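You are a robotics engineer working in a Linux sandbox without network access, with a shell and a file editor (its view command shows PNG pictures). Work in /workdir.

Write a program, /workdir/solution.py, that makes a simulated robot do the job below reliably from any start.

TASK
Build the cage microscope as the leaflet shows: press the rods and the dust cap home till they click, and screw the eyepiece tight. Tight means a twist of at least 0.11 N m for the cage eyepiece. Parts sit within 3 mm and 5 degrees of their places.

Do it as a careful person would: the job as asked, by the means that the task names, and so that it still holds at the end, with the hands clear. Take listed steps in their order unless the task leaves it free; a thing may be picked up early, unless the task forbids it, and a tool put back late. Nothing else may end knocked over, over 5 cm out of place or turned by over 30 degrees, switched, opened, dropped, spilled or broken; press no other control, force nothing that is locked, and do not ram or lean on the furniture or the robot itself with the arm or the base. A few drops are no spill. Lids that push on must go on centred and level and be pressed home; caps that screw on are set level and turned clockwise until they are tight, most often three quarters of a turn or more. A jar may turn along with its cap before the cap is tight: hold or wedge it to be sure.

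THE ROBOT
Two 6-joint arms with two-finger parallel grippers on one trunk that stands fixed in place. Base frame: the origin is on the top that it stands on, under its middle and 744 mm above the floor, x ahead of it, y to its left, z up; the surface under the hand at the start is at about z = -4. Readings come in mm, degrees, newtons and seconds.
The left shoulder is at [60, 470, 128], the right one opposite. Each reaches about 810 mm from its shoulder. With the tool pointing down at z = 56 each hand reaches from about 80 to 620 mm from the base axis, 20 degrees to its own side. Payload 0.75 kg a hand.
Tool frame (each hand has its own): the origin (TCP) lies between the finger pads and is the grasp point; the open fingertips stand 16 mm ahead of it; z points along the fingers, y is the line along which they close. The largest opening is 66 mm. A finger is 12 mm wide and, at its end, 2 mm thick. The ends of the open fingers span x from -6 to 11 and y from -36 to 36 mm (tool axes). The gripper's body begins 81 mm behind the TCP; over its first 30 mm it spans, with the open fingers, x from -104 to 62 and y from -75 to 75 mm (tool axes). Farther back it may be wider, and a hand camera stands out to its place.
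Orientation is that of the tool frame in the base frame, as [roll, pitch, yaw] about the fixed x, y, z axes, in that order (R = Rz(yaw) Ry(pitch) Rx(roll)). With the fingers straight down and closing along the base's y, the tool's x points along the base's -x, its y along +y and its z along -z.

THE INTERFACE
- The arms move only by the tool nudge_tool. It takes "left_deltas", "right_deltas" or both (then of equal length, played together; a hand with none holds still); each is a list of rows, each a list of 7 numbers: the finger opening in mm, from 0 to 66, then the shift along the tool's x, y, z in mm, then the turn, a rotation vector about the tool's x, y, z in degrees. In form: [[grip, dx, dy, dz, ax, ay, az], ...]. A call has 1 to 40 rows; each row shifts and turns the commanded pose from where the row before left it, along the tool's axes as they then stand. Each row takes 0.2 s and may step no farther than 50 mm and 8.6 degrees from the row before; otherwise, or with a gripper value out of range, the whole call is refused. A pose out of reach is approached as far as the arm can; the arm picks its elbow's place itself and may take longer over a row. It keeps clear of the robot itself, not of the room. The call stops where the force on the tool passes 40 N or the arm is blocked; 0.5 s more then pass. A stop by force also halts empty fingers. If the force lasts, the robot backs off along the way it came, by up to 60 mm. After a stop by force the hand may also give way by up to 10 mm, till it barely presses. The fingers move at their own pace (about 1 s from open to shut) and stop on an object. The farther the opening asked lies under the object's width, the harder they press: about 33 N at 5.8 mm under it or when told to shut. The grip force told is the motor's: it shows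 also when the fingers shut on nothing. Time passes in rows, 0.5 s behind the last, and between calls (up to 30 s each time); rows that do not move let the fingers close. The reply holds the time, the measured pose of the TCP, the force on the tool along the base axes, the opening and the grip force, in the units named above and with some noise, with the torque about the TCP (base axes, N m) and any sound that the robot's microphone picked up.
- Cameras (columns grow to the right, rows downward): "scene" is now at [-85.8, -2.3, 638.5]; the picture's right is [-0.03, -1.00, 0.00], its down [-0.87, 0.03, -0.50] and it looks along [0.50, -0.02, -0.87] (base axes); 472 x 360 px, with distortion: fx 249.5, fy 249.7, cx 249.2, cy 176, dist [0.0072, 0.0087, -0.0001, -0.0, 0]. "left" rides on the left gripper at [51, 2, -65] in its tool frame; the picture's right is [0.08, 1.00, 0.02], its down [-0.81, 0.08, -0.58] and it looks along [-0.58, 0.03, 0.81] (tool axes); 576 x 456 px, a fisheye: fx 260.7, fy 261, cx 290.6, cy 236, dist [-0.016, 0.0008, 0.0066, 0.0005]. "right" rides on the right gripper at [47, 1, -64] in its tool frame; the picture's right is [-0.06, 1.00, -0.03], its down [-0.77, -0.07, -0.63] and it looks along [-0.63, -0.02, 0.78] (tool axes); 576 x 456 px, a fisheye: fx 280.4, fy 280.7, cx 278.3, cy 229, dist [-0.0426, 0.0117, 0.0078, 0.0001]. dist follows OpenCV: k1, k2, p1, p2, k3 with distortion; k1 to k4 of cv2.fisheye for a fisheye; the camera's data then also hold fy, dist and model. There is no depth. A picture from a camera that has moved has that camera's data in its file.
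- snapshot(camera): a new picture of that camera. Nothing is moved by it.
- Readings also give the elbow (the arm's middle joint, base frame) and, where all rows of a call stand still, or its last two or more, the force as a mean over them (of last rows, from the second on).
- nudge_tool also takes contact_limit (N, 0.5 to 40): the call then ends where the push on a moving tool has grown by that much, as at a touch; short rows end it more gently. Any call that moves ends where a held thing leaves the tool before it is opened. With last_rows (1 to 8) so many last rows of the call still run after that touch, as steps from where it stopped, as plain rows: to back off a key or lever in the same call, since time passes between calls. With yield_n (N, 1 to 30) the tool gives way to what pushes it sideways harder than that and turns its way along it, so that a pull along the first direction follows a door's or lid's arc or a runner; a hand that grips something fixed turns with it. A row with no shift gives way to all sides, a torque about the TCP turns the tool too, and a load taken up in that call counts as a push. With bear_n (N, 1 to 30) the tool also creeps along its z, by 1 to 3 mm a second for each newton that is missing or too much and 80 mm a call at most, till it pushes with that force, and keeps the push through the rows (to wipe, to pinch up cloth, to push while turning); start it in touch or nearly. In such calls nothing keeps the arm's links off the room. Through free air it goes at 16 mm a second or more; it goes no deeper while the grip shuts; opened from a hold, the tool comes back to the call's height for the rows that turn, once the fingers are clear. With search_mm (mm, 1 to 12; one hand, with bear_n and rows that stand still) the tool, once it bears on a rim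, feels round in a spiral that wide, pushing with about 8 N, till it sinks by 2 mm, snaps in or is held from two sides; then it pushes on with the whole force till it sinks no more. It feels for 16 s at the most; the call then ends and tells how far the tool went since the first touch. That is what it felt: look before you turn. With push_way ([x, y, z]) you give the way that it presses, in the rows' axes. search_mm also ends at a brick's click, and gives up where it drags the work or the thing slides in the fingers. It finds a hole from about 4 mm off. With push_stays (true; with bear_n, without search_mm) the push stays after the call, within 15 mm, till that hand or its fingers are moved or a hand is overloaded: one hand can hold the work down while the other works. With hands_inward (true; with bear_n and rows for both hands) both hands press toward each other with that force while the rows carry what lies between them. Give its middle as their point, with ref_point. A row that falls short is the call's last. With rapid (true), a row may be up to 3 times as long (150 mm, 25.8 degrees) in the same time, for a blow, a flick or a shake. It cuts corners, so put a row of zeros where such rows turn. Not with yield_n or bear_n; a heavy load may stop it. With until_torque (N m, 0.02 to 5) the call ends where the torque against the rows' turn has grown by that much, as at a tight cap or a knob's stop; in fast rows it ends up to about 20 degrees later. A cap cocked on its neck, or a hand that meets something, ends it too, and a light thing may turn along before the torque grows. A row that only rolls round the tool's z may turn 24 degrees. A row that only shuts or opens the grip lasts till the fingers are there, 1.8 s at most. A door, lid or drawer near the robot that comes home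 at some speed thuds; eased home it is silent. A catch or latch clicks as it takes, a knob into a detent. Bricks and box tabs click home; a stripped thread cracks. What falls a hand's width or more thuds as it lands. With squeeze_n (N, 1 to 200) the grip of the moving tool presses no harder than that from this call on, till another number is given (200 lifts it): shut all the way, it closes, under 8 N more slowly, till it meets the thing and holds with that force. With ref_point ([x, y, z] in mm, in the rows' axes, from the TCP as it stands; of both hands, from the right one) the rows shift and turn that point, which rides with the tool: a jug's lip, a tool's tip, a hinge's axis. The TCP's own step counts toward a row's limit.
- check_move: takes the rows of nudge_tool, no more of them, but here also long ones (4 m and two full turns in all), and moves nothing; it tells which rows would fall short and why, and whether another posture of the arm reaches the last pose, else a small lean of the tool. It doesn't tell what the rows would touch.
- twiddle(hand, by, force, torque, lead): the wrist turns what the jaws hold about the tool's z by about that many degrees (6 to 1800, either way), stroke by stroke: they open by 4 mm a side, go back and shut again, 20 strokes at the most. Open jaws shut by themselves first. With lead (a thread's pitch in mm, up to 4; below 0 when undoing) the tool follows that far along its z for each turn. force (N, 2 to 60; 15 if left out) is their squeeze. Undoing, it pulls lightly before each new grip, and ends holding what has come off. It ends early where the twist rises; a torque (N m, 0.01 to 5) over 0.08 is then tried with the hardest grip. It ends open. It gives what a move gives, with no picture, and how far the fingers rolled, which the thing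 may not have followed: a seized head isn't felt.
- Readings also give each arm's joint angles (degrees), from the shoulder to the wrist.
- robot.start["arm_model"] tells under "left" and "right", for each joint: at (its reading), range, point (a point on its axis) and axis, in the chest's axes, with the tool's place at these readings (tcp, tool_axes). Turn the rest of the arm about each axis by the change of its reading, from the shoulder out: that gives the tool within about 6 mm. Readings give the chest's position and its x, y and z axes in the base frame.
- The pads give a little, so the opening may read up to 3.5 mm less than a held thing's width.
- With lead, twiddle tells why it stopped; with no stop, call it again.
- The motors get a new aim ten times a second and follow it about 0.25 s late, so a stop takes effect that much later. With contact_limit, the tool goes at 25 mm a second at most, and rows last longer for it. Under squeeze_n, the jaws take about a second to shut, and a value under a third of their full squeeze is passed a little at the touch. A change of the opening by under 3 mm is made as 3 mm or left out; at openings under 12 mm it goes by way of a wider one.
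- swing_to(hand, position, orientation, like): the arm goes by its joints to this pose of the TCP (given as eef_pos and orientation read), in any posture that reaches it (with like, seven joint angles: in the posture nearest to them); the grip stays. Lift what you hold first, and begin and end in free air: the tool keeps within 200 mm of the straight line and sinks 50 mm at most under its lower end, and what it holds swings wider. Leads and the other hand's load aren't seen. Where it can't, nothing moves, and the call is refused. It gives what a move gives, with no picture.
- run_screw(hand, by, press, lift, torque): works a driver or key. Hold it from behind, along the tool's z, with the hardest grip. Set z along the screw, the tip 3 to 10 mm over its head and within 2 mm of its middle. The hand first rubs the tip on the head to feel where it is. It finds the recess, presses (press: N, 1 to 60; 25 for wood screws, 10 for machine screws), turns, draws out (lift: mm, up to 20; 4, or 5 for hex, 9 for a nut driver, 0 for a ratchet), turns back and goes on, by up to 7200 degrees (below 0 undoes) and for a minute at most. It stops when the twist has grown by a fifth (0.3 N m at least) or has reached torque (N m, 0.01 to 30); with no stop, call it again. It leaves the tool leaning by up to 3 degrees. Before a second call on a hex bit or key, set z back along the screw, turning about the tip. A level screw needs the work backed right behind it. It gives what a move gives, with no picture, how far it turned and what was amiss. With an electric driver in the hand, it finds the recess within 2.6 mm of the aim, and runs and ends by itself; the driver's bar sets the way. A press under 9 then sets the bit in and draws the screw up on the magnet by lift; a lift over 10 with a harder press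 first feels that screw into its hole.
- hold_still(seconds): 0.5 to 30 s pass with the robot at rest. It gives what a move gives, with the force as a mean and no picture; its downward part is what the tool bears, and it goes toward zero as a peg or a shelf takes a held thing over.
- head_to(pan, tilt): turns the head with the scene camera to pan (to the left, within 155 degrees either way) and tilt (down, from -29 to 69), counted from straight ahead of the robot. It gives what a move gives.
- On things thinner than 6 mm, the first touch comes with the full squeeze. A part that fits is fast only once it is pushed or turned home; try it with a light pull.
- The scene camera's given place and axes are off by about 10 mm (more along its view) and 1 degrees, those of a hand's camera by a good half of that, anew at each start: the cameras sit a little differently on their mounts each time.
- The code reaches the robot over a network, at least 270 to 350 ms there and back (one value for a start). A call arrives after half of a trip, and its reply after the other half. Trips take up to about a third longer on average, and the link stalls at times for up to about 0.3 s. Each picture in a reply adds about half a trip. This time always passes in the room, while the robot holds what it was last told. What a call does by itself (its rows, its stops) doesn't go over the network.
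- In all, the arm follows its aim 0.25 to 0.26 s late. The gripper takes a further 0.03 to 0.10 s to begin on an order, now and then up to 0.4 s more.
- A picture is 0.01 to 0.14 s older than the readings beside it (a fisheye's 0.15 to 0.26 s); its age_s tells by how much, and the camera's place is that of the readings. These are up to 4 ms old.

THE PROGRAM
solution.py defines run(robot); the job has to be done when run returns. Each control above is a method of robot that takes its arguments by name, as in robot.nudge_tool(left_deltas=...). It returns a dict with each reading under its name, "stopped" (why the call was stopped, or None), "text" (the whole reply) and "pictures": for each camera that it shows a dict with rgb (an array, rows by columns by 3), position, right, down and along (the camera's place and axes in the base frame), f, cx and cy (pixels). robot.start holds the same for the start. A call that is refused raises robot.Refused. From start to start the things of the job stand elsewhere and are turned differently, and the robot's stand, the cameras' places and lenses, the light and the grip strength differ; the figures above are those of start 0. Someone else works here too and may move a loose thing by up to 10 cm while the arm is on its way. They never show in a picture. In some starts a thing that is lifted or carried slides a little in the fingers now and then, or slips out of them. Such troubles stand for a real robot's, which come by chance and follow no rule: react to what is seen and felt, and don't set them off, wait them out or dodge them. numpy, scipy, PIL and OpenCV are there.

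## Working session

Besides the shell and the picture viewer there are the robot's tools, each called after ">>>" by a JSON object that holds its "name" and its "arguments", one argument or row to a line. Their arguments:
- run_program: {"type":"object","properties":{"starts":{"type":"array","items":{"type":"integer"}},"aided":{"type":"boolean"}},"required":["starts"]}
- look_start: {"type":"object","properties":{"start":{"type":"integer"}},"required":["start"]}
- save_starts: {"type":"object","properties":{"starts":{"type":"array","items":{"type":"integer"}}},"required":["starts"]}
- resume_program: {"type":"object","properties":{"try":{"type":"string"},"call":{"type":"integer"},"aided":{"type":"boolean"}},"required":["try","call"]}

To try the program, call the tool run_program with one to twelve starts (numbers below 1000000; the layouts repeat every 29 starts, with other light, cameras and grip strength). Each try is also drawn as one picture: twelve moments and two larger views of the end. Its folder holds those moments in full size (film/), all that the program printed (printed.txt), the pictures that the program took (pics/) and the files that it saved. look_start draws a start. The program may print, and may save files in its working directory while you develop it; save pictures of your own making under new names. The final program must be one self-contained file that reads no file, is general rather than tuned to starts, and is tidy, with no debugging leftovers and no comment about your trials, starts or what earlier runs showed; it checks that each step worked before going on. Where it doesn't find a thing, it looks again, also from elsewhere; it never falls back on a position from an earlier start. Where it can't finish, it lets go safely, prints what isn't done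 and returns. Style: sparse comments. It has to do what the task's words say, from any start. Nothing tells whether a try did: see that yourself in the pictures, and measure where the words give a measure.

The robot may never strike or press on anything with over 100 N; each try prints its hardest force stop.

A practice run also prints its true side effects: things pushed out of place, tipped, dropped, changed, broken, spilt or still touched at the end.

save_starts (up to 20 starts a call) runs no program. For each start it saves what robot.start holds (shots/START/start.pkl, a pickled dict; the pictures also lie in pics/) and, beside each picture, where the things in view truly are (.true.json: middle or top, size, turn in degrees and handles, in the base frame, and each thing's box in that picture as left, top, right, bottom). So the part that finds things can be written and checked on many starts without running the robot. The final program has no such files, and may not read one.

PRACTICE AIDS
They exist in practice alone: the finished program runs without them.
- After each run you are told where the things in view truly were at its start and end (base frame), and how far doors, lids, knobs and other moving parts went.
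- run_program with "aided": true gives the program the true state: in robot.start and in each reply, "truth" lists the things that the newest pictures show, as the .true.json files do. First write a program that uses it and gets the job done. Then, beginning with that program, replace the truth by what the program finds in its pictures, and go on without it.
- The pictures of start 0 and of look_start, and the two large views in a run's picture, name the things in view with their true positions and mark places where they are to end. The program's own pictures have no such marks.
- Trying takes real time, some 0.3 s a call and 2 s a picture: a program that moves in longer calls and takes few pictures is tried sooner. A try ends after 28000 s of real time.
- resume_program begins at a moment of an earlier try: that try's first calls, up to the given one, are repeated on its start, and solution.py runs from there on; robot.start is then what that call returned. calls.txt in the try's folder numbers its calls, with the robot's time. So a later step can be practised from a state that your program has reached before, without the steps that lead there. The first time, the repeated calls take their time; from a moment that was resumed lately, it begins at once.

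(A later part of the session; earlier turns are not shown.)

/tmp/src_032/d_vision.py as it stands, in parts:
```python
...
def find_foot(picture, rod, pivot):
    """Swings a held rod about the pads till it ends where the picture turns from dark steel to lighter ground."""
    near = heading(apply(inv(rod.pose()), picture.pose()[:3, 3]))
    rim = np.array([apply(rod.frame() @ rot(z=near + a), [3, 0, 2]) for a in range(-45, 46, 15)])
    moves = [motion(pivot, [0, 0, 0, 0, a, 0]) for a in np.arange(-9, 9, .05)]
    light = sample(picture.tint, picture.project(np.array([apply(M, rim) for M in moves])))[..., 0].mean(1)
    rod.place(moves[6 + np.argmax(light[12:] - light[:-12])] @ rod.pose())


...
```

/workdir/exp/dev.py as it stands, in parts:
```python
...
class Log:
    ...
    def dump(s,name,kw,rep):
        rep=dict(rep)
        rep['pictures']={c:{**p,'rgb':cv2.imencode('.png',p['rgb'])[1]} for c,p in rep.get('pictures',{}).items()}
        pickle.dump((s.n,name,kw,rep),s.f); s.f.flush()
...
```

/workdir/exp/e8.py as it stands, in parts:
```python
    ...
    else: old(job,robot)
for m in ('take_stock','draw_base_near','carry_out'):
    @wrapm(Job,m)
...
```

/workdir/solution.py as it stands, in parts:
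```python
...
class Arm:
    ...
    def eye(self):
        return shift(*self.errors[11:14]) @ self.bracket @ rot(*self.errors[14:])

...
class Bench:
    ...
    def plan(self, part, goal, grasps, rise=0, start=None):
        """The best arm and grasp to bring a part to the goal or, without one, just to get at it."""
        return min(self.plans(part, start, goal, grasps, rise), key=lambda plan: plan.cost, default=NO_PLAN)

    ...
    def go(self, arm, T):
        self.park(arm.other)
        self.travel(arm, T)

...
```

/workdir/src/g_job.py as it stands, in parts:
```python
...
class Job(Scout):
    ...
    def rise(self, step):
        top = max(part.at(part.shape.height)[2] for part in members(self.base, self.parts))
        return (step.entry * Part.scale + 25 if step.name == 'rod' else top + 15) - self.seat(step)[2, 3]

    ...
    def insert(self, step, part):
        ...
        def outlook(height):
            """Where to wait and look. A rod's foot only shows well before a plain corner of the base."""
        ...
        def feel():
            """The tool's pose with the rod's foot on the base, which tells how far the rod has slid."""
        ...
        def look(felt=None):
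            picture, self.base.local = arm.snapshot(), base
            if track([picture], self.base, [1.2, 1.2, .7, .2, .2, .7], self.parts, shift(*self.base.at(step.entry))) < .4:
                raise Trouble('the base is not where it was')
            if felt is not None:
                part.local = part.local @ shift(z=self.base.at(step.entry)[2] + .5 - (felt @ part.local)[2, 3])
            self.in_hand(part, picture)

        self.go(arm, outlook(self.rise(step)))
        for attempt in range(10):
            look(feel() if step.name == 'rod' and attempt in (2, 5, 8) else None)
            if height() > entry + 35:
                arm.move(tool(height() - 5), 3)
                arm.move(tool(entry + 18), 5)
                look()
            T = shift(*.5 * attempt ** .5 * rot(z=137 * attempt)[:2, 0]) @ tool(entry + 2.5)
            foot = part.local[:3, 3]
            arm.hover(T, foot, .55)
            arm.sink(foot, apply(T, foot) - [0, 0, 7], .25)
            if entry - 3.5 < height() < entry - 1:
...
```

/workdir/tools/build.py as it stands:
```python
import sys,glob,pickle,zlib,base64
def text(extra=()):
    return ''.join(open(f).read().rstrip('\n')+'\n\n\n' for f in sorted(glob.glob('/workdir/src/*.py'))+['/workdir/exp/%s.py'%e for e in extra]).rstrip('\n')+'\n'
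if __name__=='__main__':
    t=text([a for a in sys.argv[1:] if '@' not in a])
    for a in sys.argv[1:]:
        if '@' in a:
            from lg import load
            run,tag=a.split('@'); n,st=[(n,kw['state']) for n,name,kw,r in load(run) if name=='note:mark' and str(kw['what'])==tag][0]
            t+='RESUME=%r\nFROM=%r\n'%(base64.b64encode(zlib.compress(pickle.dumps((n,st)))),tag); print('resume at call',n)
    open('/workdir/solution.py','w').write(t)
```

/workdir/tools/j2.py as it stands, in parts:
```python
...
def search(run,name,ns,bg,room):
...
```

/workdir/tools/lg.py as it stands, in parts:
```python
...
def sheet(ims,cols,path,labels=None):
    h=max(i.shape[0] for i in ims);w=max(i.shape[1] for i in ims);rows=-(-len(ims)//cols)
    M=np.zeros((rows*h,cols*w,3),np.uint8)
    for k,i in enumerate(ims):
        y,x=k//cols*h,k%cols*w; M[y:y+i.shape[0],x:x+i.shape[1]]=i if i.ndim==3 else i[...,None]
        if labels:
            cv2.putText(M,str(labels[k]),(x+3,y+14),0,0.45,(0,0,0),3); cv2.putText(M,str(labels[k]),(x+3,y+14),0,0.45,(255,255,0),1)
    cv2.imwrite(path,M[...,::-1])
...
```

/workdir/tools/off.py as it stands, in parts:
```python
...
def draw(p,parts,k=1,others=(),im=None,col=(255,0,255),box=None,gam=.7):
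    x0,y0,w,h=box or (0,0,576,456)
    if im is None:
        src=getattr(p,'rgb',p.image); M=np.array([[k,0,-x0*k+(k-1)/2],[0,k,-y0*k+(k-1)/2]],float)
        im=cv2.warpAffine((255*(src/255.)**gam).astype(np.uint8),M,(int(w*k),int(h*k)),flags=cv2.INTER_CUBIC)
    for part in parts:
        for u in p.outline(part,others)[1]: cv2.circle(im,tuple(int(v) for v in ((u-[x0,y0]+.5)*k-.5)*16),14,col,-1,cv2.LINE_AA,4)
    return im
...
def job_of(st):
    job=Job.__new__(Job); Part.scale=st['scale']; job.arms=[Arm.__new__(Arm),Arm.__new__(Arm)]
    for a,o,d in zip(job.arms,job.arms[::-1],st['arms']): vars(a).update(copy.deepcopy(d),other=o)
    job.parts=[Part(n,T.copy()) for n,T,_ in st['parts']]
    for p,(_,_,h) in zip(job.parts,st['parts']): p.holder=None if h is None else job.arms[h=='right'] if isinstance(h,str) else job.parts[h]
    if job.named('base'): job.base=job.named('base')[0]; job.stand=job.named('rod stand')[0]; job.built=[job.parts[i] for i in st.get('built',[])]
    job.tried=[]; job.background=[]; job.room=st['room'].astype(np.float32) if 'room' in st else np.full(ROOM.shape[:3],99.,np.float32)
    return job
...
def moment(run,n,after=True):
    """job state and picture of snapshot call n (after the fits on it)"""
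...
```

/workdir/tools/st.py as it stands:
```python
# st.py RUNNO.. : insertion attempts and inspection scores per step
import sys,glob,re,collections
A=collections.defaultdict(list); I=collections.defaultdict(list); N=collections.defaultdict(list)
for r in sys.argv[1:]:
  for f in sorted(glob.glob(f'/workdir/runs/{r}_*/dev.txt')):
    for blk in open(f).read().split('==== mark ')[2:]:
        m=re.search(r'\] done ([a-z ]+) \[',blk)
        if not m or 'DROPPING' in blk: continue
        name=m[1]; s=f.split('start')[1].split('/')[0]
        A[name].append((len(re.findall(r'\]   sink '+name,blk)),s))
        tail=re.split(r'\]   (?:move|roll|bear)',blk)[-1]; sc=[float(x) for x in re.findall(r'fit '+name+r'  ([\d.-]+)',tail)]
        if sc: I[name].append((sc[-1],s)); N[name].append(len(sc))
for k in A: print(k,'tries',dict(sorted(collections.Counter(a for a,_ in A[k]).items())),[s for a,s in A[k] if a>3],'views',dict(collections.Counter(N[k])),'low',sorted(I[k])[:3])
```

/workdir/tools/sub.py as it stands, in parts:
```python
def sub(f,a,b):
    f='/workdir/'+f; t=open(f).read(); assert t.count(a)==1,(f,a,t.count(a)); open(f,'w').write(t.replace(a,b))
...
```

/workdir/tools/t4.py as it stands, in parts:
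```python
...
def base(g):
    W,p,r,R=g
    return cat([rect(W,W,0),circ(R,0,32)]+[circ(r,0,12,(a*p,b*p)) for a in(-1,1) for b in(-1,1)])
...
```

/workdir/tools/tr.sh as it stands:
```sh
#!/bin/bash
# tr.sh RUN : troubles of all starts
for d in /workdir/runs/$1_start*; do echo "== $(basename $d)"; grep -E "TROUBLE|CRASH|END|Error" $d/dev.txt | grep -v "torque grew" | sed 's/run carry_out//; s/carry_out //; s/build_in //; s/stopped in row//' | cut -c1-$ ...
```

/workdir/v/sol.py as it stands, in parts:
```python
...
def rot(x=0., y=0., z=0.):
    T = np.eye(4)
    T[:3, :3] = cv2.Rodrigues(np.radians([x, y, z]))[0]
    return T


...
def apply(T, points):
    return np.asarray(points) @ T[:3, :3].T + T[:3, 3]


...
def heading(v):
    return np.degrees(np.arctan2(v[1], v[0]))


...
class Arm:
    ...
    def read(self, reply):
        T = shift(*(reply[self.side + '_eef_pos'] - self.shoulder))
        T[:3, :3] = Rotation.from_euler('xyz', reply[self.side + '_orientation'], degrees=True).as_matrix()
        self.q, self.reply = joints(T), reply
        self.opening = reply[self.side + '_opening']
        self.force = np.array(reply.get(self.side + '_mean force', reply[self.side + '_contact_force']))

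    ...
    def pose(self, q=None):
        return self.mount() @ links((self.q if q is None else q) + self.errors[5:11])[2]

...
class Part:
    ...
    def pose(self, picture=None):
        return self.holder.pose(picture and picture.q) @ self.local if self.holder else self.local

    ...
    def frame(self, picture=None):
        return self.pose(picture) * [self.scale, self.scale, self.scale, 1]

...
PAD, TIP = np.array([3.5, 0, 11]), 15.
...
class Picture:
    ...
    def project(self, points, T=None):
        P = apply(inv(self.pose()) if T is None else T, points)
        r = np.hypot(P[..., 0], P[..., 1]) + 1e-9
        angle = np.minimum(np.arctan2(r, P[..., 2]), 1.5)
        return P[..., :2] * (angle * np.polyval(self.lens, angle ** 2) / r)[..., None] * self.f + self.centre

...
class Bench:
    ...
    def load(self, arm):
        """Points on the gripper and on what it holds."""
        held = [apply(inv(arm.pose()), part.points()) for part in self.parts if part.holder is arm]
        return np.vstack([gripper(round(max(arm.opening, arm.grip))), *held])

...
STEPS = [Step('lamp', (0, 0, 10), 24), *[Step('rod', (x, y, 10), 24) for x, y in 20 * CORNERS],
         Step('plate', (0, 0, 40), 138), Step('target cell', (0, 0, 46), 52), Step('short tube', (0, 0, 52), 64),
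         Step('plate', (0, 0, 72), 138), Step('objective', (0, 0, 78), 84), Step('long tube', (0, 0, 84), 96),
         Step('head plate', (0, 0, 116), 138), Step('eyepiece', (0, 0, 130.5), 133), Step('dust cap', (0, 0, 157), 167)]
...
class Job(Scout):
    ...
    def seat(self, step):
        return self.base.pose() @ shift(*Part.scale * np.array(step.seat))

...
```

```bash
cd /workdir/tools && cat > j3.py <<'E'
# hover offsets (along heading, across) and outcome, for all insertions
from off import *
import glob,re
D=[]
for run in sorted(sum((glob.glob(f'/workdir/runs/{r}*') for r in sys.argv[1:]),[])):
    if not os.path.exists(run+'/dev.txt'): continue
    txt=open(run+'/dev.txt').read(); S={int(n):(nm,np.array(v.split(),float)) for n,nm,v in re.findall(r'\[(\d+)\]   sink ([a-z ]+) \[([^\]]*)\]',txt)}; last=-99
    for n,name,kw,r in load(run):
        if name.startswith('note') and 'state' in kw and kw['state']['parts']: st=kw['state']
        elif 'left_eef_pos' in r and (n in S or n+1 in S):
            job=job_of(st); part=[p for p in job.parts if p.holder in job.arms]
            if not part: continue
            part=part[0]; a=part.holder; a.read(r); T=a.pose(); step=STEPS[len(job.built)]
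            if n+1 in S: P=apply(job.base.frame(),S[n+1][1]); T0=T; continue
            foot=apply(inv(T),P); R=rot(z=heading(-T[:3,0]))[:3,:3]; h=apply(job.base.frame(),[*step.seat[:2],step.entry])
            k=0 if n-last>45 else k+1; last=n
            D.append((run[-11:],n,part.name,k,np.degrees(np.arctan2(-T[2,0],-T[2,2])),norm(foot-PAD),*((apply(T0,foot)-h)@R)[:2],*((P-h)@R)))
pickle.dump(D,open('/tmp/j3.pkl','wb'))
E
python3 j3.py 027 028 029 030 031 032; python3 - <<'E'
import pickle,numpy as np
D=pickle.load(open('/tmp/j3.pkl','rb'))
def show(tag,R):
    A=np.array([d[6:] for d in R]); ok=A[:,4]<-2
    print(tag,len(R),'ok',ok.mean().round(2),'first',np.mean([d[-1]<-2 for d in R if d[3]==0]).round(2),'defl',(A[~ok,2:4]-A[~ok,:2]).mean(0).round(2))
    for j in (0,1):
        print('    ',j,' '.join(f'{lo:.1f}:{ok[m].sum()}/{m.sum()}' for lo in np.arange(-2,2,.4) for m in [(A[:,j]>=lo)&(A[:,j]<lo+.4)] if m.sum()))
for lo,hi in ((-6,6),(6,18),(18,40)): show(f'rod {lo}',[d for d in D if d[2]=='rod' and lo<=d[4]<hi and d[5]>90])
show('rod mid',[d for d in D if d[2]=='rod' and d[5]<90])
for n in ('target cell','objective','short tube','long tube','plate','head plate','lamp','eyepiece','dust cap'): show(n,[d for d in D if d[2]==n])
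E
```

```text
rod -6 136 ok 0.82 first 0.85 defl [-0.64 -0.34]
     0 -0.8:7/10 -0.4:45/55 -0.0:48/56 0.4:11/13 0.8:0/1 1.2:0/1
     1 -2.0:1/1 -1.6:0/1 -1.2:2/2 -0.8:15/17 -0.4:42/51 -0.0:38/42 0.4:12/19 0.8:1/2
rod 6 85 ok 0.76 first 0.61 defl [1.96 0.23]
     0 -1.6:0/1 -1.2:2/2 -0.8:13/20 -0.4:20/26 -0.0:19/21 0.4:10/12 0.8:1/1
     1 -1.2:1/4 -0.8:4/7 -0.4:24/28 -0.0:26/32 0.4:10/12 1.6:0/1
rod 18 30 ok 0.77 first 1.0 defl [ 2.04 -0.59]
     0 -1.2:1/1 -0.8:1/2 -0.4:9/14 -0.0:11/12 0.4:1/1
     1 -0.8:3/3 -0.4:7/9 -0.0:10/13 0.4:3/5
rod mid 129 ok 0.22 first 0.29 defl [ 0.5 -0.3]
     0 -1.6:2/8 -1.2:2/7 -0.8:3/14 -0.4:12/35 -0.0:6/29 0.4:3/18 0.8:0/12 1.2:1/2
     1 -2.0:1/3 -1.6:1/7 -1.2:1/9 -0.8:2/15 -0.4:8/32 -0.0:7/26 0.4:6/19 0.8:1/8 1.2:0/2 1.6:1/4
target cell 71 ok 0.68 first 0.84 defl [0.42 0.16]
     0 -2.0:1/1 -1.6:1/3 -1.2:4/7 -0.8:12/17 -0.4:8/12 -0.0:14/19 0.4:5/8 0.8:2/2 1.2:1/2
     1 -1.2:3/4 -0.8:5/5 -0.4:11/13 -0.0:12/18 0.4:9/14 0.8:8/12 1.2:0/3 1.6:0/1
objective 77 ok 0.56 first 0.7 defl [ 0.43 -0.54]
     0 -2.0:0/1 -1.6:0/1 -1.2:3/3 -0.8:12/15 -0.4:10/22 -0.0:12/17 0.4:5/10 0.8:1/3 1.2:0/3
     1 -2.0:0/1 -1.6:1/2 -1.2:6/11 -0.8:6/13 -0.4:9/12 -0.0:8/13 0.4:8/12 0.8:4/8 1.2:1/3
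short tube 55 ok 0.85 first 0.91 defl [ 0.33 -0.54]
     0 -2.0:1/1 -1.6:1/1 -1.2:6/6 -0.8:11/13 -0.4:7/7 -0.0:8/10 0.4:8/8 0.8:2/3 1.2:3/5 1.6:0/1
     1 -1.6:0/2 -1.2:3/4 -0.8:2/2 -0.4:11/13 -0.0:14/15 0.4:10/11 0.8:4/4 1.2:1/1 1.6:0/1
long tube 53 ok 0.83 first 0.93 defl [ 0.52 -0.33]
     0 -1.2:2/2 -0.8:2/2 -0.4:7/7 -0.0:12/13 0.4:12/14 0.8:6/9 1.2:3/3 1.6:0/2
     1 -2.0:0/3 -1.6:1/2 -1.2:4/4 -0.8:9/11 -0.4:6/7 -0.0:10/10 0.4:8/8 0.8:4/4 1.2:1/1 1.6:1/1
plate 114 ok 0.88 first 0.91 defl [ 0.46 -0.1 ]
     0 -2.0:1/1 -1.6:1/1 -1.2:5/6 -0.8:11/14 -0.4:37/39 -0.0:27/30 0.4:12/14 0.8:5/8 1.2:1/1
     1 -1.2:1/1 -0.8:19/21 -0.4:35/38 -0.0:27/33 0.4:16/18 0.8:2/2 1.2:0/1
head plate 50 ok 0.82 first 0.9 defl [0.37 0.14]
     0 -0.8:6/6 -0.4:17/21 -0.0:17/22 0.4:1/1
     1 -1.2:0/1 -0.8:4/4 -0.4:18/20 -0.0:14/18 0.4:4/6 0.8:1/1
lamp 91 ok 0.7 first 0.82 defl [ 0.82 -0.75]
     0 -1.2:2/2 -0.8:6/9 -0.4:24/30 -0.0:27/34 0.4:5/9 0.8:0/3 1.2:0/1 1.6:0/1
     1 -1.2:0/2 -0.8:11/15 -0.4:24/32 -0.0:20/23 0.4:8/10 0.8:1/2 1.2:0/1
eyepiece 36 ok 0.61 first 0.53 defl [-0.16 -0.09]
     0 -1.2:1/1 -0.8:1/3 -0.4:9/13 -0.0:5/11 0.4:4/5 0.8:2/3
     1 -1.2:1/1 -0.8:4/7 -0.4:5/8 -0.0:9/13 0.4:2/4 0.8:1/3
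dust cap 38 ok 0.74 first 0.73 defl [ 0.19 -0.07]
     0 -1.6:2/2 -0.8:5/7 -0.4:10/14 -0.0:5/6 0.4:3/5 0.8:2/3 1.2:1/1
     1 -1.2:0/1 -0.8:2/3 -0.4:11/13 -0.0:12/17 0.4:2/3 0.8:1/1
```

```bash
cd /workdir/tools && python3 - <<'E'
import glob,re
for run in sorted(glob.glob('/workdir/runs/02[789]*')+glob.glob('/workdir/runs/03[012]*')):
    try: L=open(run+'/dev.txt').read().split('\n')
    except: continue
    out=[];k=0;snap=False;lean=None;hs=[]
    for l in L:
        m=re.search(r'take (rod|dust cap).*lean (-?\d+)',l)
        if m: lean=m[1][0]+m[2]
        if 'snap' in l: snap=True
        m=re.search(r'  (bear|move) (rod|dust cap) \[([^\]]*)\]',l)
        if m and m[1]=='bear': k+=1
        if '] hover' in l or 'done' in l or 'TROUBLE' in l:
            if k or snap and 'done' in l: out.append(f'{lean}:{k}'+('' if snap else 'NO'))
            k=0;snap=False
    print(run[-11:],*out)
E
```

```text
/027_start1 r12:1 r12:2 r12:4 r24:3
027_start12 r0:3NO r0:0 r0:3NO r0:0 r12:2 r0:6NO r0:0
027_start13 r0:5 r0:6 r12:0 r12:2
027_start16 r0:3 r0:1 r0:3 r0:1
/027_start2 r0:1 r0:0 r0:2 r0:1
027_start21 r0:2 r0:2 r0:5 r0:6
027_start23 r0:2 r12:1 r-61:6NO r-61:5NO
027_start26 r0:3 r0:6 r12:2 r0:2 d15:6
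027_start27 r0:1
027_start28 r0:3 r0:2 r0:1 r0:0 d0:6
/028_start1 r12:0 r12:5 r12:3 r24:3 d15:2
028_start10 r12:4 r12:4 r24:1 r36:3 d15:4
028_start12 r0:6NO r0:0 r0:4NO r0:0 r12:2 r0:3NO r0:0 d30:6
028_start16 r0:3 r0:1 r0:2 r0:0 d42:4
/028_start2 r0:1 r0:0 r0:1 r0:1 d0:3
028_start21 r0:2 r0:2 r0:4 r12:3 d15:3
/028_start4 r0:2 r0:2 r12:5 r0:5 d-30:2
/028_start5 r12:1 r12:1 r12:2 r24:2 d15:6
/028_start6 r0:2 r12:1 r12:1 r24:0 d-30:4
/028_start7 r0:3 r0:2 r0:1 r0:4
/028_start8 r0:1 r0:3 r0:2 r0:0 d0:3
/028_start9 r0:1 r0:2 r0:2 r0:2 d30:2
029_start11 r0:1 r0:1 r12:4 r12:1
029_start14 r0:0 r0:3 r0:1 r0:1 d45:5
029_start15 r0:3 r0:3 r0:6 r0:3
029_start17
029_start18 r0:0 r0:1 r0:1 r0:0 d42:5
029_start19 r0:2 r0:2 r12:2 r24:1
029_start20 r12:4 r12:1 r12:4NO r12:0 r61:2 d30:4
029_start22 r0:2 r0:3 r0:6 r12:0
029_start24 r0:4 r0:2 r0:3NO
029_start25 r0:0 r0:6 r12:3 r12:4
030_start58 r0:2 r12:1 r24:3 r12:1 d0:6
030_start61 r24:1 r24:3 r24:1 r24:3 d15:3
030_start69 r0:1 r0:1 r24:2 r12:3 d0:5
030_start71 r12:1 r0:1 r12:6 r24:2 d15:7
030_start73 r0:1 r0:3 r24:2 r12:2 d0:2
030_start75 r12:3 r12:1 r24:1 r24:3 d30:6
030_start77 r0:1 r0:1 r12:0 r24:1 d0:4
030_start80 r0:1 r0:1 r12:2 r12:2 d42:5
030_start81 r12:1 r12:2 r12:2 r12:5 d30:4
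030_start82 r0:0 r12:1 r12:0 r0:2 d30:4
030_start83 r12:2 r0:6 r12:3 r24:3 d15:3
030_start85 r0:0 r0:0 r0:1 r0:3 d15:8
031_start40
031_start44 r0:1 r0:1 r12:0 r12:1
031_start46 r12:3NO r12:0 r53:3 r24:3 r24:3 d30:4
031_start48 r0:0 r0:1 r12:1 r24:1 d0:4
031_start51 r0:1 r0:0 r12:3 r12:1
031_start53
031_start54 r12:3 r36:2 r12:1 r24:1
031_start55 r0:2 r12:2 r24:2 r12:0 d15:3
031_start57 r0:0 r53:2 r0:2 r0:0 d0:2
031_start60 r0:2 r0:5 r12:3 r0:2
031_start62 r0:3 r12:1 r12:2 r12:1
031_start65 r0:1 r0:4 r0:1 r12:1 d45:3
032_start41
032_start42 r53:2 r45:1 r12:0 r12:0
032_start43 r53:1 r45:1 r12:3 r61:4
032_start45 r61:5NO r61:3 r53:1 r0:3 r53:1NO r53:4NO r36:0
032_start47 r61:3 r45:2 r0:2 r45:1NO r45:1NO r61:1NO
032_start49 r36:3
032_start50 r45:1 r45:1NO r45:3 r12:1 r61:4
032_start52
032_start56 r61:2 r61:1 r0:5 r53:4
032_start59 r61:3
```

```bash
cd /workdir/tools && cat > j4.py <<'E'
from off import *
ims=[];lab=[]
for run,n in (('032_start42',651),('032_start50',269),('032_start47',425),('032_start45',332),('032_start56',402),('032_start43',636)):
    run='/workdir/runs/'+run; L=load(run); m=[k for k,nm,kw,r in L if nm=='snapshot' and k<n][-1]
    job,p=moment(run,m); rod=[q for q in job.parts if q.holder in job.arms][0]
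    c=p.project(apply(rod.frame(p),[0,0,3])); w=44
    box=(c[0]-w/2,c[1]-w/2,w,w)
    ims+=[draw(p,[rod,job.base],300/456,job.parts,box=(60,0,456,456)),draw(p,[rod],300/w,box=box)]; lab+=[f'{run[-7:]} {m}','']
sheet(ims,4,'/workdir/v/a.png',lab)
E
python3 j4.py
```

```text
(no output)
```

View /workdir/v/a.png

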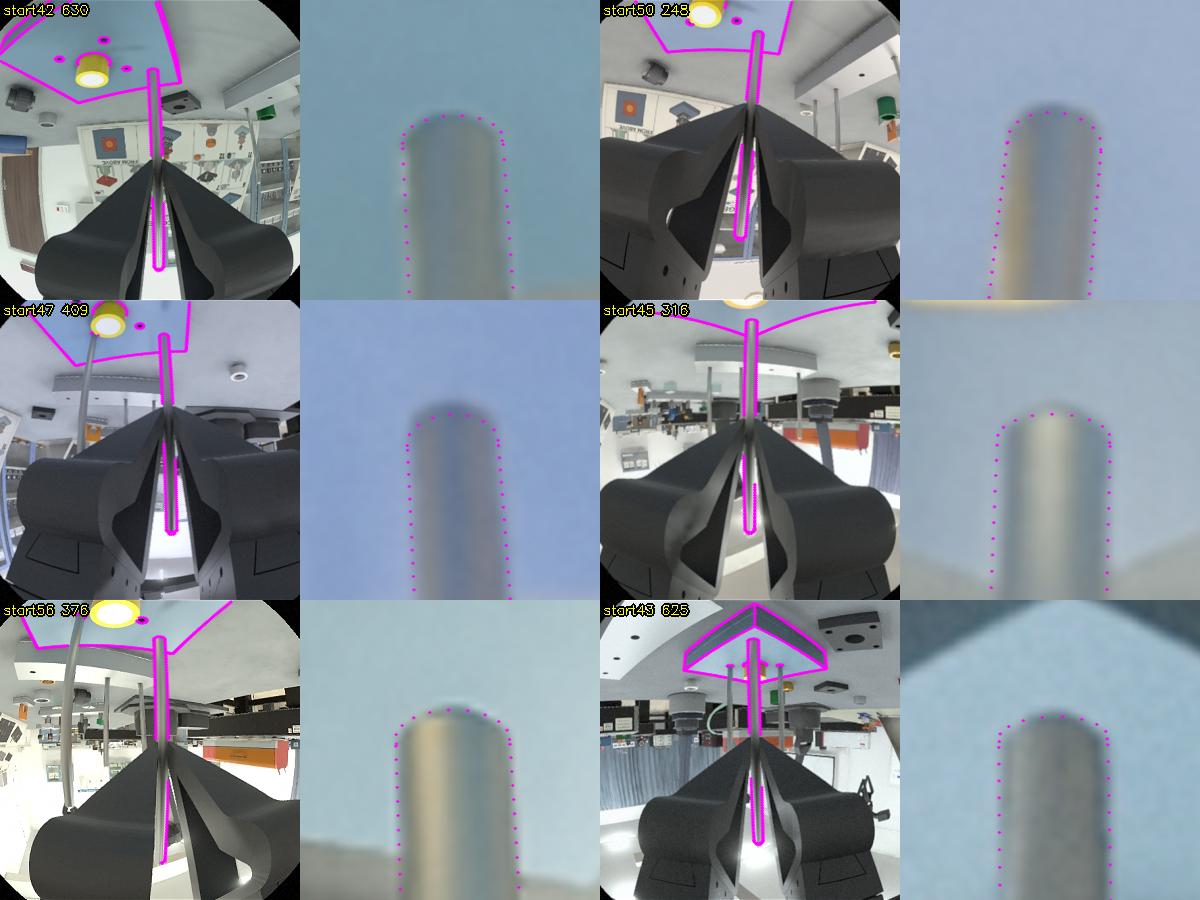

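```bash
cd /workdir/tools && cat > /tmp/ed.py <<'E'
from sub import *
sub('src/d_vision.py','''    near = heading(apply(inv(rod.pose()), picture.pose()[:3, 3]))
    rim = np.array([apply(rod.frame() @ rot(z=near + a), [3, 0, 2]) for a in range(-45, 46, 15)])
''','''    eye = apply(inv(rod.pose()), picture.pose()[:3, 3])
    edge = max([3, 0, 2], [1.8, 0, 0], key=lambda point: point[0] * eye[2] - point[2] * norm(eye[:2]))
    rim = np.array([apply(rod.frame() @ rot(z=heading(eye) + a), edge) for a in range(-45, 46, 15)])
''')
sub('src/g_job.py','''            look(feel() if step.name == 'rod' and attempt in (2, 5, 8) else None)
''','''            look(feel() if step.name == 'rod' and not part.tipped and attempt % 3 == 2 else None)
''')
sub('src/g_job.py','''        self.go(arm, outlook(self.rise(step)))
''','''        self.tried.append(plan.goal @ plan.grasp)
        self.go(arm, outlook(self.rise(step)))
''')
sub('exp/e8.py',"('take_stock','draw_base_near','carry_out')","('take_stock','carry_out')")
E
python3 - < /tmp/ed.py; cd /workdir; python3 tools/build.py dev e8; python3 -c "
import ast;ast.parse(open('solution.py').read())"
```

```text
(no output)
```

>>> {"name": "run_program", "arguments": {
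  "starts": [41,70,94,72,76,78,84,86],
  "aided": true
}}

```text
start 41: the program ran to its end; ended at 2379 s after 1096 calls; force stops 0; side effects: none; picture: runs/033_start41/film.png
truly, at the start (base frame, mm): cage base middle [413.0, 18.0, 5.0], turned 90.0 degrees; lamp puck middle [509.0, -106.0, 8.0], turned -36.0 degrees; cage plate middle [147.0, -169.0, -1.0], turned 113.0 degrees; target cell middle [306.0, -5.0, 2.0], turned -115.0 degrees; short spacer tube middle [180.0, 166.0, 3.0], turned 138.0 degrees; cage plate middle [422.0, -232.0, -1.0], turned 86.0 degrees; objective cell middle [179.0, 44.0, 2.0], turned -150.0 degrees; long spacer tube middle [523.0, -283.0, 9.0], turned -156.0 degrees; head plate middle [491.0, 217.0, 2.0], turned 16.0 degrees; cage rod middle [318.0, 132.0, 57.0], turned 24.0 degrees; cage rod middle [360.0, 128.0, 57.0], turned -79.0 degrees; cage rod middle [399.0, 131.0, 57.0], turned 114.0 degrees; cage rod middle [441.0, 130.0, 57.0], turned 127.0 degrees; cage eyepiece middle [343.0, -218.0, 8.0], turned -54.0 degrees; dust cap middle [399.0, -85.0, 0.0], turned -130.0 degrees; rod stand middle [380.0, 130.0, 7.0], turned -90.0 degrees
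truly, at the end (base frame, mm): cage base middle [389.0, 42.0, 5.0], turned 89.0 degrees; lamp puck middle [388.0, 42.0, 17.0], turned -19.0 degrees; cage plate middle [389.0, 42.0, 37.0], turned -1.0 degrees; short spacer tube middle [388.0, 42.0, 52.0], turned -159.0 degrees; cage plate middle [389.0, 42.0, 67.0], turned -91.0 degrees; long spacer tube middle [389.0, 43.0, 87.0], turned -55.0 degrees; head plate middle [389.0, 43.0, 110.0], turned 89.0 degrees; cage rod middle [370.0, 61.0, 63.0], turned 29.0 degrees; cage rod middle [370.0, 24.0, 63.0], turned -178.0 degrees; cage rod middle [407.0, 23.0, 63.0], turned 47.0 degrees; cage rod middle [408.0, 61.0, 63.0], turned 97.0 degrees; cage eyepiece middle [389.0, 43.0, 131.0], turned 156.0 degrees; dust cap middle [389.0, 43.0, 147.0], turned 172.0 degrees; steering mirror middle [311.0, 489.0, 38.0], turned -88.0 degrees; expander lens middle [366.0, 491.0, 38.0], turned -88.0 degrees; cube platform middle [424.0, 494.0, 27.0], turned -88.0 degrees
The microscope is built.

start 70: the program ran to its end; ended at 2054 s after 1027 calls; force stops 0; side effects: none; picture: runs/033_start70/film.png
truly, at the start (base frame, mm): cage base middle [413.0, 18.0, 5.0], turned 90.0 degrees; lamp puck middle [509.0, -106.0, 8.0], turned -36.0 degrees; cage plate middle [147.0, -169.0, -1.0], turned 113.0 degrees; target cell middle [306.0, -5.0, 2.0], turned -115.0 degrees; short spacer tube middle [180.0, 166.0, 3.0], turned 138.0 degrees; cage plate middle [422.0, -232.0, -1.0], turned 86.0 degrees; objective cell middle [179.0, 44.0, 2.0], turned -150.0 degrees; long spacer tube middle [523.0, -283.0, 9.0], turned -156.0 degrees; head plate middle [491.0, 217.0, 2.0], turned 16.0 degrees;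 cage rod middle [318.0, 132.0, 57.0], turned 24.0 degrees; cage rod middle [360.0, 128.0, 57.0], turned -79.0 degrees; cage rod middle [399.0, 131.0, 57.0], turned 114.0 degrees; cage rod middle [441.0, 130.0, 57.0], turned 127.0 degrees; cage eyepiece middle [343.0, -218.0, 8.0], turned -54.0 degrees; dust cap middle [399.0, -85.0, 0.0], turned -130.0 degrees; rod stand middle [380.0, 130.0, 7.0], turned -90.0 degrees
truly, at the end (base frame, mm): cage base middle [389.0, 42.0, 5.0], turned 89.0 degrees; lamp puck middle [390.0, 42.0, 17.0], turned -13.0 degrees; cage plate middle [389.0, 42.0, 37.0], turned -1.0 degrees; short spacer tube middle [390.0, 43.0, 52.0], turned -43.0 degrees; cage plate middle [389.0, 42.0, 67.0], turned -90.0 degrees; long spacer tube middle [388.0, 41.0, 87.0], turned -95.0 degrees; head plate middle [389.0, 41.0, 110.0], turned 89.0 degrees; cage rod middle [371.0, 61.0, 63.0], turned 29.0 degrees; cage rod middle [370.0, 23.0, 63.0], turned -173.0 degrees; cage rod middle [408.0, 23.0, 63.0], turned 30.0 degrees; cage rod middle [408.0, 60.0, 63.0], turned 99.0 degrees; cage eyepiece middle [389.0, 41.0, 131.0], turned -83.0 degrees; dust cap middle [389.0, 41.0, 147.0], turned 154.0 degrees; steering mirror middle [311.0, 489.0, 38.0], turned -88.0 degrees; expander lens middle [366.0, 491.0, 38.0], turned -88.0 degrees; cube platform middle [424.0, 494.0, 27.0], turned -88.0 degrees
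The microscope is built.

start 94: the program ran to its end; ended at 1691 s after 798 calls; force stops 0; side effects: none; picture: runs/033_start94/film.png
truly, at the start (base frame, mm): cage base middle [298.0, 19.0, 9.0], turned -81.0 degrees; lamp puck middle [145.0, 124.0, 12.0], turned -89.0 degrees; cage plate middle [387.0, -113.0, 3.0], turned -84.0 degrees; target cell middle [328.0, 250.0, 6.0], turned -18.0 degrees; short spacer tube middle [492.0, -125.0, 7.0], turned 172.0 degrees; cage plate middle [445.0, -8.0, 3.0], turned 51.0 degrees; objective cell middle [483.0, -219.0, 6.0], turned 95.0 degrees; long spacer tube middle [392.0, -188.0, 13.0], turned 145.0 degrees; head plate middle [528.0, 231.0, 6.0], turned -145.0 degrees; cage rod middle [243.0, 180.0, 62.0], turned -110.0 degrees; cage rod middle [285.0, 163.0, 62.0], turned -161.0 degrees; cage rod middle [322.0, 148.0, 62.0], turned -131.0 degrees; cage rod middle [364.0, 137.0, 62.0], turned -110.0 degrees; cage eyepiece middle [265.0, -162.0, 12.0], turned 13.0 degrees; dust cap middle [330.0, 292.0, 4.0], turned 39.0 degrees; rod stand middle [305.0, 156.0, 11.0], turned -110.0 degrees
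truly, at the end (base frame, mm): cage base middle [298.0, 19.0, 9.0], turned -81.0 degrees; cage plate middle [298.0, 19.0, 41.0], turned 9.0 degrees; cage plate middle [297.0, 19.0, 72.0], turned 9.0 degrees; long spacer tube middle [297.0, 19.0, 93.0], turned -25.0 degrees; head plate middle [297.0, 19.0, 116.0], turned -81.0 degrees; cage rod middle [319.0, 3.0, 68.0], turned -5.0 degrees; cage rod middle [282.0, -3.0, 68.0], turned 152.0 degrees; cage rod middle [276.0, 35.0, 68.0], turned 85.0 degrees; cage rod middle [313.0, 41.0, 68.0], turned 76.0 degrees; cage eyepiece middle [297.0, 19.0, 137.0], turned 49.0 degrees; dust cap middle [297.0, 19.0, 154.0], turned 167.0 degrees; steering mirror middle [336.0, 511.0, 50.0], turned -97.0 degrees; expander lens middle [399.0, 503.0, 49.0], turned -97.0 degrees; phase plate holder middle [266.0, 519.0, 35.0], turned -97.0 degrees; cube platform middle [466.0, 495.0, 36.0], turned -97.0 degrees; post stand middle [366.0, 507.0, 13.0], turned -97.0 degrees
The microscope is built.

start 72: the program ran to its end; ended at 1533 s after 721 calls; force stops 0; side effects: none; picture: runs/033_start72/film.png
truly, at the start (base frame, mm): cage base middle [319.0, 48.0, 10.0], turned 178.0 degrees; lamp puck middle [54.0, 80.0, 13.0], turned 8.0 degrees; cage plate middle [432.0, 23.0, 4.0], turned -99.0 degrees; target cell middle [150.0, 54.0, 7.0], turned -134.0 degrees; short spacer tube middle [335.0, -334.0, 8.0], turned 136.0 degrees; cage plate middle [311.0, -181.0, 4.0], turned -148.0 degrees; objective cell middle [245.0, -111.0, 7.0], turned 137.0 degrees; long spacer tube middle [174.0, -164.0, 14.0], turned 131.0 degrees; head plate middle [500.0, -172.0, 6.0], turned -44.0 degrees; cage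 rod middle [245.0, 212.0, 68.0], turned -106.0 degrees; cage rod middle [291.0, 201.0, 68.0], turned -74.0 degrees; cage rod middle [333.0, 184.0, 68.0], turned -146.0 degrees; cage rod middle [377.0, 171.0, 68.0], turned -137.0 degrees; cage eyepiece middle [423.0, 320.0, 13.0], turned 14.0 degrees; dust cap middle [518.0, -31.0, 5.0], turned -87.0 degrees; rod stand middle [313.0, 191.0, 12.0], turned -106.0 degrees
truly, at the end (base frame, mm): cage base middle [319.0, 48.0, 10.0], turned 178.0 degrees; cage plate middle [319.0, 48.0, 78.0], turned 179.0 degrees; short spacer tube middle [317.0, 49.0, 62.0], turned -14.0 degrees; cage plate middle [319.0, 49.0, 45.0], turned 179.0 degrees; long spacer tube middle [319.0, 48.0, 101.0], turned 100.0 degrees; head plate middle [319.0, 49.0, 126.0], turned 88.0 degrees; cage rod middle [340.0, 69.0, 74.0], turned 37.0 degrees; cage rod middle [339.0, 27.0, 74.0], turned 20.0 degrees; cage rod middle [298.0, 28.0, 74.0], turned 149.0 degrees; cage rod middle [299.0, 70.0, 74.0], turned -56.0 degrees; cage eyepiece middle [319.0, 49.0, 150.0], turned -119.0 degrees; dust cap middle [319.0, 49.0, 168.0], turned 1.0 degrees; expander lens middle [344.0, 494.0, 48.0], turned -88.0 degrees; steering mirror middle [281.0, 492.0, 48.0], turned -88.0 degrees; cube platform middle [409.0, 496.0, 35.0], turned -88.0 degrees; phase plate middle [364.0, 393.0, 24.0], turned -144.0 degrees
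The microscope is built.

start 76: the program ran to its end; ended at 1944 s after 942 calls; force stops 0; side effects: none; picture: runs/033_start76/film.png
truly, at the start (base frame, mm): cage base middle [265.0, 107.0, 9.0], turned -174.0 degrees; lamp puck middle [172.0, 82.0, 12.0], turned -124.0 degrees; cage plate middle [474.0, 334.0, 4.0], turned -40.0 degrees; target cell middle [121.0, 211.0, 6.0], turned -65.0 degrees; short spacer tube middle [441.0, -184.0, 7.0], turned -20.0 degrees; cage plate middle [423.0, 43.0, 4.0], turned 165.0 degrees; objective cell middle [476.0, -259.0, 6.0], turned -133.0 degrees; long spacer tube middle [350.0, -112.0, 13.0], turned 29.0 degrees; head plate middle [66.0, -217.0, 6.0], turned -4.0 degrees; cage rod middle [234.0, 273.0, 63.0], turned -119.0 degrees; cage rod middle [275.0, 264.0, 63.0], turned -105.0 degrees; cage rod middle [316.0, 253.0, 63.0], turned -105.0 degrees; cage rod middle [356.0, 239.0, 63.0], turned -135.0 degrees; cage eyepiece middle [241.0, -254.0, 12.0], turned 109.0 degrees; dust cap middle [65.0, -100.0, 5.0], turned -61.0 degrees; phase plate middle [382.0, 429.0, 28.0], turned -43.0 degrees
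truly, at the end (base frame, mm): cage base middle [265.0, 107.0, 9.0], turned -174.0 degrees; lamp puck middle [265.0, 107.0, 22.0], turned -178.0 degrees; cage plate middle [265.0, 107.0, 73.0], turned -84.0 degrees; cage plate middle [265.0, 107.0, 42.0], turned -84.0 degrees; long spacer tube middle [264.0, 108.0, 94.0], turned 2.0 degrees; head plate middle [265.0, 107.0, 117.0], turned -85.0 degrees; cage rod middle [286.0, 90.0, 69.0], turned -71.0 degrees; cage rod middle [248.0, 86.0, 69.0], turned 177.0 degrees; cage rod middle [244.0, 125.0, 69.0], turned 99.0 degrees; cage rod middle [282.0, 128.0, 69.0], turned -155.0 degrees; cage eyepiece middle [265.0, 107.0, 139.0], turned -66.0 degrees; dust cap middle [265.0, 107.0, 155.0], turned -116.0 degrees; steering mirror middle [309.0, 548.0, 48.0], turned -109.0 degrees; expander lens middle [368.0, 528.0, 48.0], turned -109.0 degrees; cube platform middle [429.0, 507.0, 35.0], turned -109.0 degrees; phase plate middle [382.0, 429.0, 28.0], turned -43.0 degrees
The microscope is built.

start 78: the program ran to its end; ended at 1649 s after 793 calls; force stops 0; side effects: none; picture: runs/033_start78/film.png
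truly, at the start (base frame, mm): cage base middle [306.0, -67.0, 12.0], turned -101.0 degrees; lamp puck middle [199.0, -288.0, 15.0], turned -81.0 degrees; cage plate middle [162.0, -184.0, 6.0], turned 132.0 degrees; target cell middle [432.0, 65.0, 9.0], turned -14.0 degrees; short spacer tube middle [201.0, 292.0, 10.0], turned 76.0 degrees; cage plate middle [321.0, -265.0, 6.0], turned 61.0 degrees; objective cell middle [447.0, -125.0, 9.0], turned 155.0 degrees; long spacer tube middle [197.0, 164.0, 16.0], turned -97.0 degrees; head plate middle [479.0, -44.0, 8.0], turned 126.0 degrees; cage rod middle [171.0, 81.0, 71.0], turned -138.0 degrees; cage rod middle [217.0, 73.0, 71.0], turned 78.0 degrees; cage rod middle [264.0, 64.0, 71.0], turned 162.0 degrees; cage rod middle [311.0, 55.0, 71.0], turned 75.0 degrees; cage eyepiece middle [485.0, -287.0, 15.0], turned -9.0 degrees; dust cap middle [439.0, 251.0, 7.0], turned -126.0 degrees; rod stand middle [241.0, 68.0, 14.0], turned -100.0 degrees
truly, at the end (base frame, mm): cage base middle [306.0, -67.0, 12.0], turned -101.0 degrees; lamp puck middle [307.0, -67.0, 25.0], turned 144.0 degrees; cage plate middle [306.0, -68.0, 81.0], turned 169.0 degrees; short spacer tube middle [307.0, -67.0, 64.0], turned -160.0 degrees; cage plate middle [307.0, -67.0, 48.0], turned -101.0 degrees; long spacer tube middle [306.0, -67.0, 104.0], turned 15.0 degrees; head plate middle [306.0, -68.0, 130.0], turned 169.0 degrees; cage rod middle [323.0, -92.0, 77.0], turned -136.0 degrees; cage rod middle [290.0, -42.0, 77.0], turned 56.0 degrees; cage rod middle [281.0, -84.0, 77.0], turned 175.0 degrees; cage rod middle [331.0, -51.0, 77.0], turned 87.0 degrees; cage eyepiece middle [306.0, -68.0, 154.0], turned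 -159.0 degrees; dust cap middle [306.0, -68.0, 172.0], turned 73.0 degrees; steering mirror middle [286.0, 448.0, 47.0], turned -96.0 degrees; expander lens middle [344.0, 441.0, 47.0], turned -96.0 degrees; cube platform middle [405.0, 435.0, 35.0], turned -96.0 degrees
The microscope is built.

start 84: the program ran to its end; ended at 1652 s after 777 calls; force stops 0; side effects: none; picture: runs/033_start84/film.png
truly, at the start (base frame, mm): cage base middle [322.0, -2.0, 4.0], turned -99.0 degrees; lamp puck middle [505.0, 288.0, 7.0], turned -8.0 degrees; cage plate middle [514.0, 215.0, -2.0], turned 149.0 degrees; target cell middle [161.0, 105.0, 1.0], turned 27.0 degrees; short spacer tube middle [521.0, 121.0, 2.0], turned 125.0 degrees; cage plate middle [433.0, 85.0, -2.0], turned -118.0 degrees; objective cell middle [95.0, -95.0, 1.0], turned 171.0 degrees; long spacer tube middle [504.0, 40.0, 8.0], turned 143.0 degrees; head plate middle [340.0, -305.0, 0.0], turned 103.0 degrees; cage rod middle [292.0, 197.0, 60.0], turned -129.0 degrees; cage rod middle [338.0, 189.0, 60.0], turned -104.0 degrees; cage rod middle [382.0, 176.0, 60.0], turned -101.0 degrees; cage rod middle [427.0, 165.0, 60.0], turned -121.0 degrees; cage eyepiece middle [433.0, -69.0, 7.0], turned -26.0 degrees; dust cap middle [145.0, 223.0, -1.0], turned -126.0 degrees; rod stand middle [361.0, 181.0, 6.0], turned -104.0 degrees
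truly, at the end (base frame, mm): cage base middle [322.0, -2.0, 4.0], turned -99.0 degrees; lamp puck middle [321.0, -2.0, 17.0], turned -47.0 degrees; cage plate middle [322.0, -2.0, 70.0], turned 82.0 degrees; cage plate middle [322.0, -2.0, 38.0], turned -98.0 degrees; long spacer tube middle [322.0, -1.0, 92.0], turned -12.0 degrees; head plate middle [321.0, -2.0, 116.0], turned -99.0 degrees; cage rod middle [344.0, 15.0, 66.0], turned -31.0 degrees; cage rod middle [338.0, -24.0, 66.0], turned -32.0 degrees; cage rod middle [305.0, 21.0, 66.0], turned -31.0 degrees; cage rod middle [299.0, -18.0, 66.0], turned -156.0 degrees; cage eyepiece middle [321.0, -2.0, 139.0], turned 170.0 degrees; dust cap middle [321.0, -2.0, 156.0], turned 89.0 degrees; steering mirror middle [317.0, 555.0, 40.0], turned -89.0 degrees; expander lens middle [376.0, 556.0, 40.0], turned -89.0 degrees; phase plate holder middle [252.0, 554.0, 27.0], turned -89.0 degrees; beam splitter cube middle [300.0, 483.0, 4.0], turned -70.0 degrees
The microscope is built.

start 86: the program ran to its end; ended at 1755 s after 797 calls; force stops 0; side effects: none; picture: runs/033_start86/film.png
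truly, at the start (base frame, mm): cage base middle [463.0, 365.0, 5.0], turned 96.0 degrees; lamp puck middle [455.0, -230.0, 8.0], turned -99.0 degrees; cage plate middle [475.0, -150.0, -1.0], turned -47.0 degrees; target cell middle [234.0, 266.0, 2.0], turned 174.0 degrees; short spacer tube middle [354.0, 296.0, 3.0], turned 23.0 degrees; cage plate middle [325.0, 55.0, -1.0], turned 121.0 degrees; objective cell middle [198.0, -264.0, 2.0], turned 65.0 degrees; long spacer tube middle [392.0, 9.0, 9.0], turned 61.0 degrees; head plate middle [238.0, -12.0, 2.0], turned -25.0 degrees; cage rod middle [249.0, 163.0, 64.0], turned -129.0 degrees; cage rod middle [299.0, 164.0, 64.0], turned -90.0 degrees; cage rod middle [344.0, 165.0, 64.0], turned -91.0 degrees; cage rod middle [392.0, 164.0, 64.0], turned -91.0 degrees; cage eyepiece middle [418.0, 61.0, 8.0], turned -117.0 degrees; dust cap middle [376.0, -247.0, 0.0], turned 149.0 degrees; burnt flashlamp middle [247.0, -674.0, -2.0], turned -73.0 degrees
truly, at the end (base frame, mm): cage base middle [463.0, 365.0, 5.0], turned 96.0 degrees; cage plate middle [463.0, 366.0, 74.0], turned 7.0 degrees; short spacer tube middle [463.0, 366.0, 58.0], turned 29.0 degrees; cage plate middle [463.0, 365.0, 41.0], turned -174.0 degrees; long spacer tube middle [463.0, 365.0, 98.0], turned 97.0 degrees; head plate middle [463.0, 365.0, 123.0], turned -85.0 degrees; cage rod middle [444.0, 342.0, 70.0], turned 179.0 degrees; cage rod middle [440.0, 384.0, 70.0], turned -89.0 degrees; cage rod middle [482.0, 389.0, 70.0], turned -177.0 degrees; cage eyepiece middle [463.0, 365.0, 147.0], turned -67.0 degrees; dust cap middle [463.0, 365.0, 165.0], turned 151.0 degrees; steering mirror middle [312.0, 556.0, 39.0],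 turned -87.0 degrees; expander lens middle [369.0, 559.0, 39.0], turned -87.0 degrees; phase plate middle [389.0, 476.0, 22.0], turned -90.0 degrees; phase plate holder middle [250.0, 553.0, 26.0], turned -87.0 degrees; beam splitter cube middle [311.0, 428.0, 5.0], turned -144.0 degrees
The microscope is built.
```

```bash
cd /workdir/tools; rm -rf /tmp/src_033; cp -r ../src /tmp/src_033; bash tr.sh 033 140 12; python3 st.py 033; ls ../runs/033_start41; cat ../runs/033_start41/printed.txt
```

```text
== 033_start41
[492] TROUBLE the short tube is not where it was < fetch take confirm
[830] TROUBLE  7 (right hand): the held thing left the tool; the commanded pose is now the measured  < take move follow send command
[1096] END 14 real 2288 cpu 305
== 033_start70
[570] TROUBLE the short tube is not where it was < fetch take confirm
[749] TROUBLE the long tube is not where it was < fetch take confirm
[1027] END 14 real 2021 cpu 237
== 033_start72
[721] END 14 real 1675 cpu 232
== 033_start76
[451] TROUBLE the plate is not where it was < fetch take confirm
[640] TROUBLE  6 (left hand): the held thing left the tool; the commanded pose is now the measured o < take move follow send command
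[942] END 14 real 1973 cpu 244
== 033_start78
[534] TROUBLE  7 (right hand): the held thing left the tool; the commanded pose is now the measured  < take move follow send command
[628] TROUBLE the eyepiece is not where it was < fetch take confirm
[793] END 14 real 1768 cpu 249
== 033_start84
[501] TROUBLE the long tube is not where it was < fetch take confirm
[777] END 14 real 1822 cpu 258
== 033_start86
[357] TROUBLE the target cell is not where it was < fetch take confirm
[797] END 14 real 1798 cpu 270
== 033_start94
[335] TROUBLE the target cell is not where it was < fetch take confirm
[798] END 14 real 1796 cpu 232
lamp tries {1: 7, 3: 1} [] views {1: 8} low [(0.79, '41'), (0.79, '94'), (0.81, '76')]
rod tries {1: 30, 2: 2} [] views {1: 31, 2: 1} low [(0.57, '72'), (0.58, '72'), (0.6, '70')]
plate tries {1: 14, 2: 2} [] views {1: 16} low [(0.66, '94'), (0.69, '86'), (0.7, '70')]
target cell tries {1: 7, 3: 1} [] views {1: 8} low [(0.67, '94'), (0.73, '70'), (0.73, '76')]
short tube tries {1: 8} [] views {1: 8} low [(0.63, '72'), (0.68, '94'), (0.72, '78')]
objective tries {1: 7, 4: 1} ['41'] views {1: 8} low [(0.67, '84'), (0.69, '86'), (0.71, '70')]
long tube tries {1: 7, 2: 1} [] views {1: 8} low [(0.67, '78'), (0.68, '41'), (0.72, '70')]
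head plate tries {1: 6, 2: 2} [] views {1: 8} low [(0.75, '84'), (0.76, '72'), (0.79, '76')]
eyepiece tries {1: 7, 2: 1} [] views {1: 8} low [(0.58, '94'), (0.62, '70'), (0.68, '72')]
dust cap tries {1: 7, 3: 1} [] views {1: 8} low [(0.74, '76'), (0.76, '72'), (0.79, '41')]
calls.txt
dev.txt
film
film.png
log.pkl
pics
printed.txt
solution.py
The microscope is built.
```

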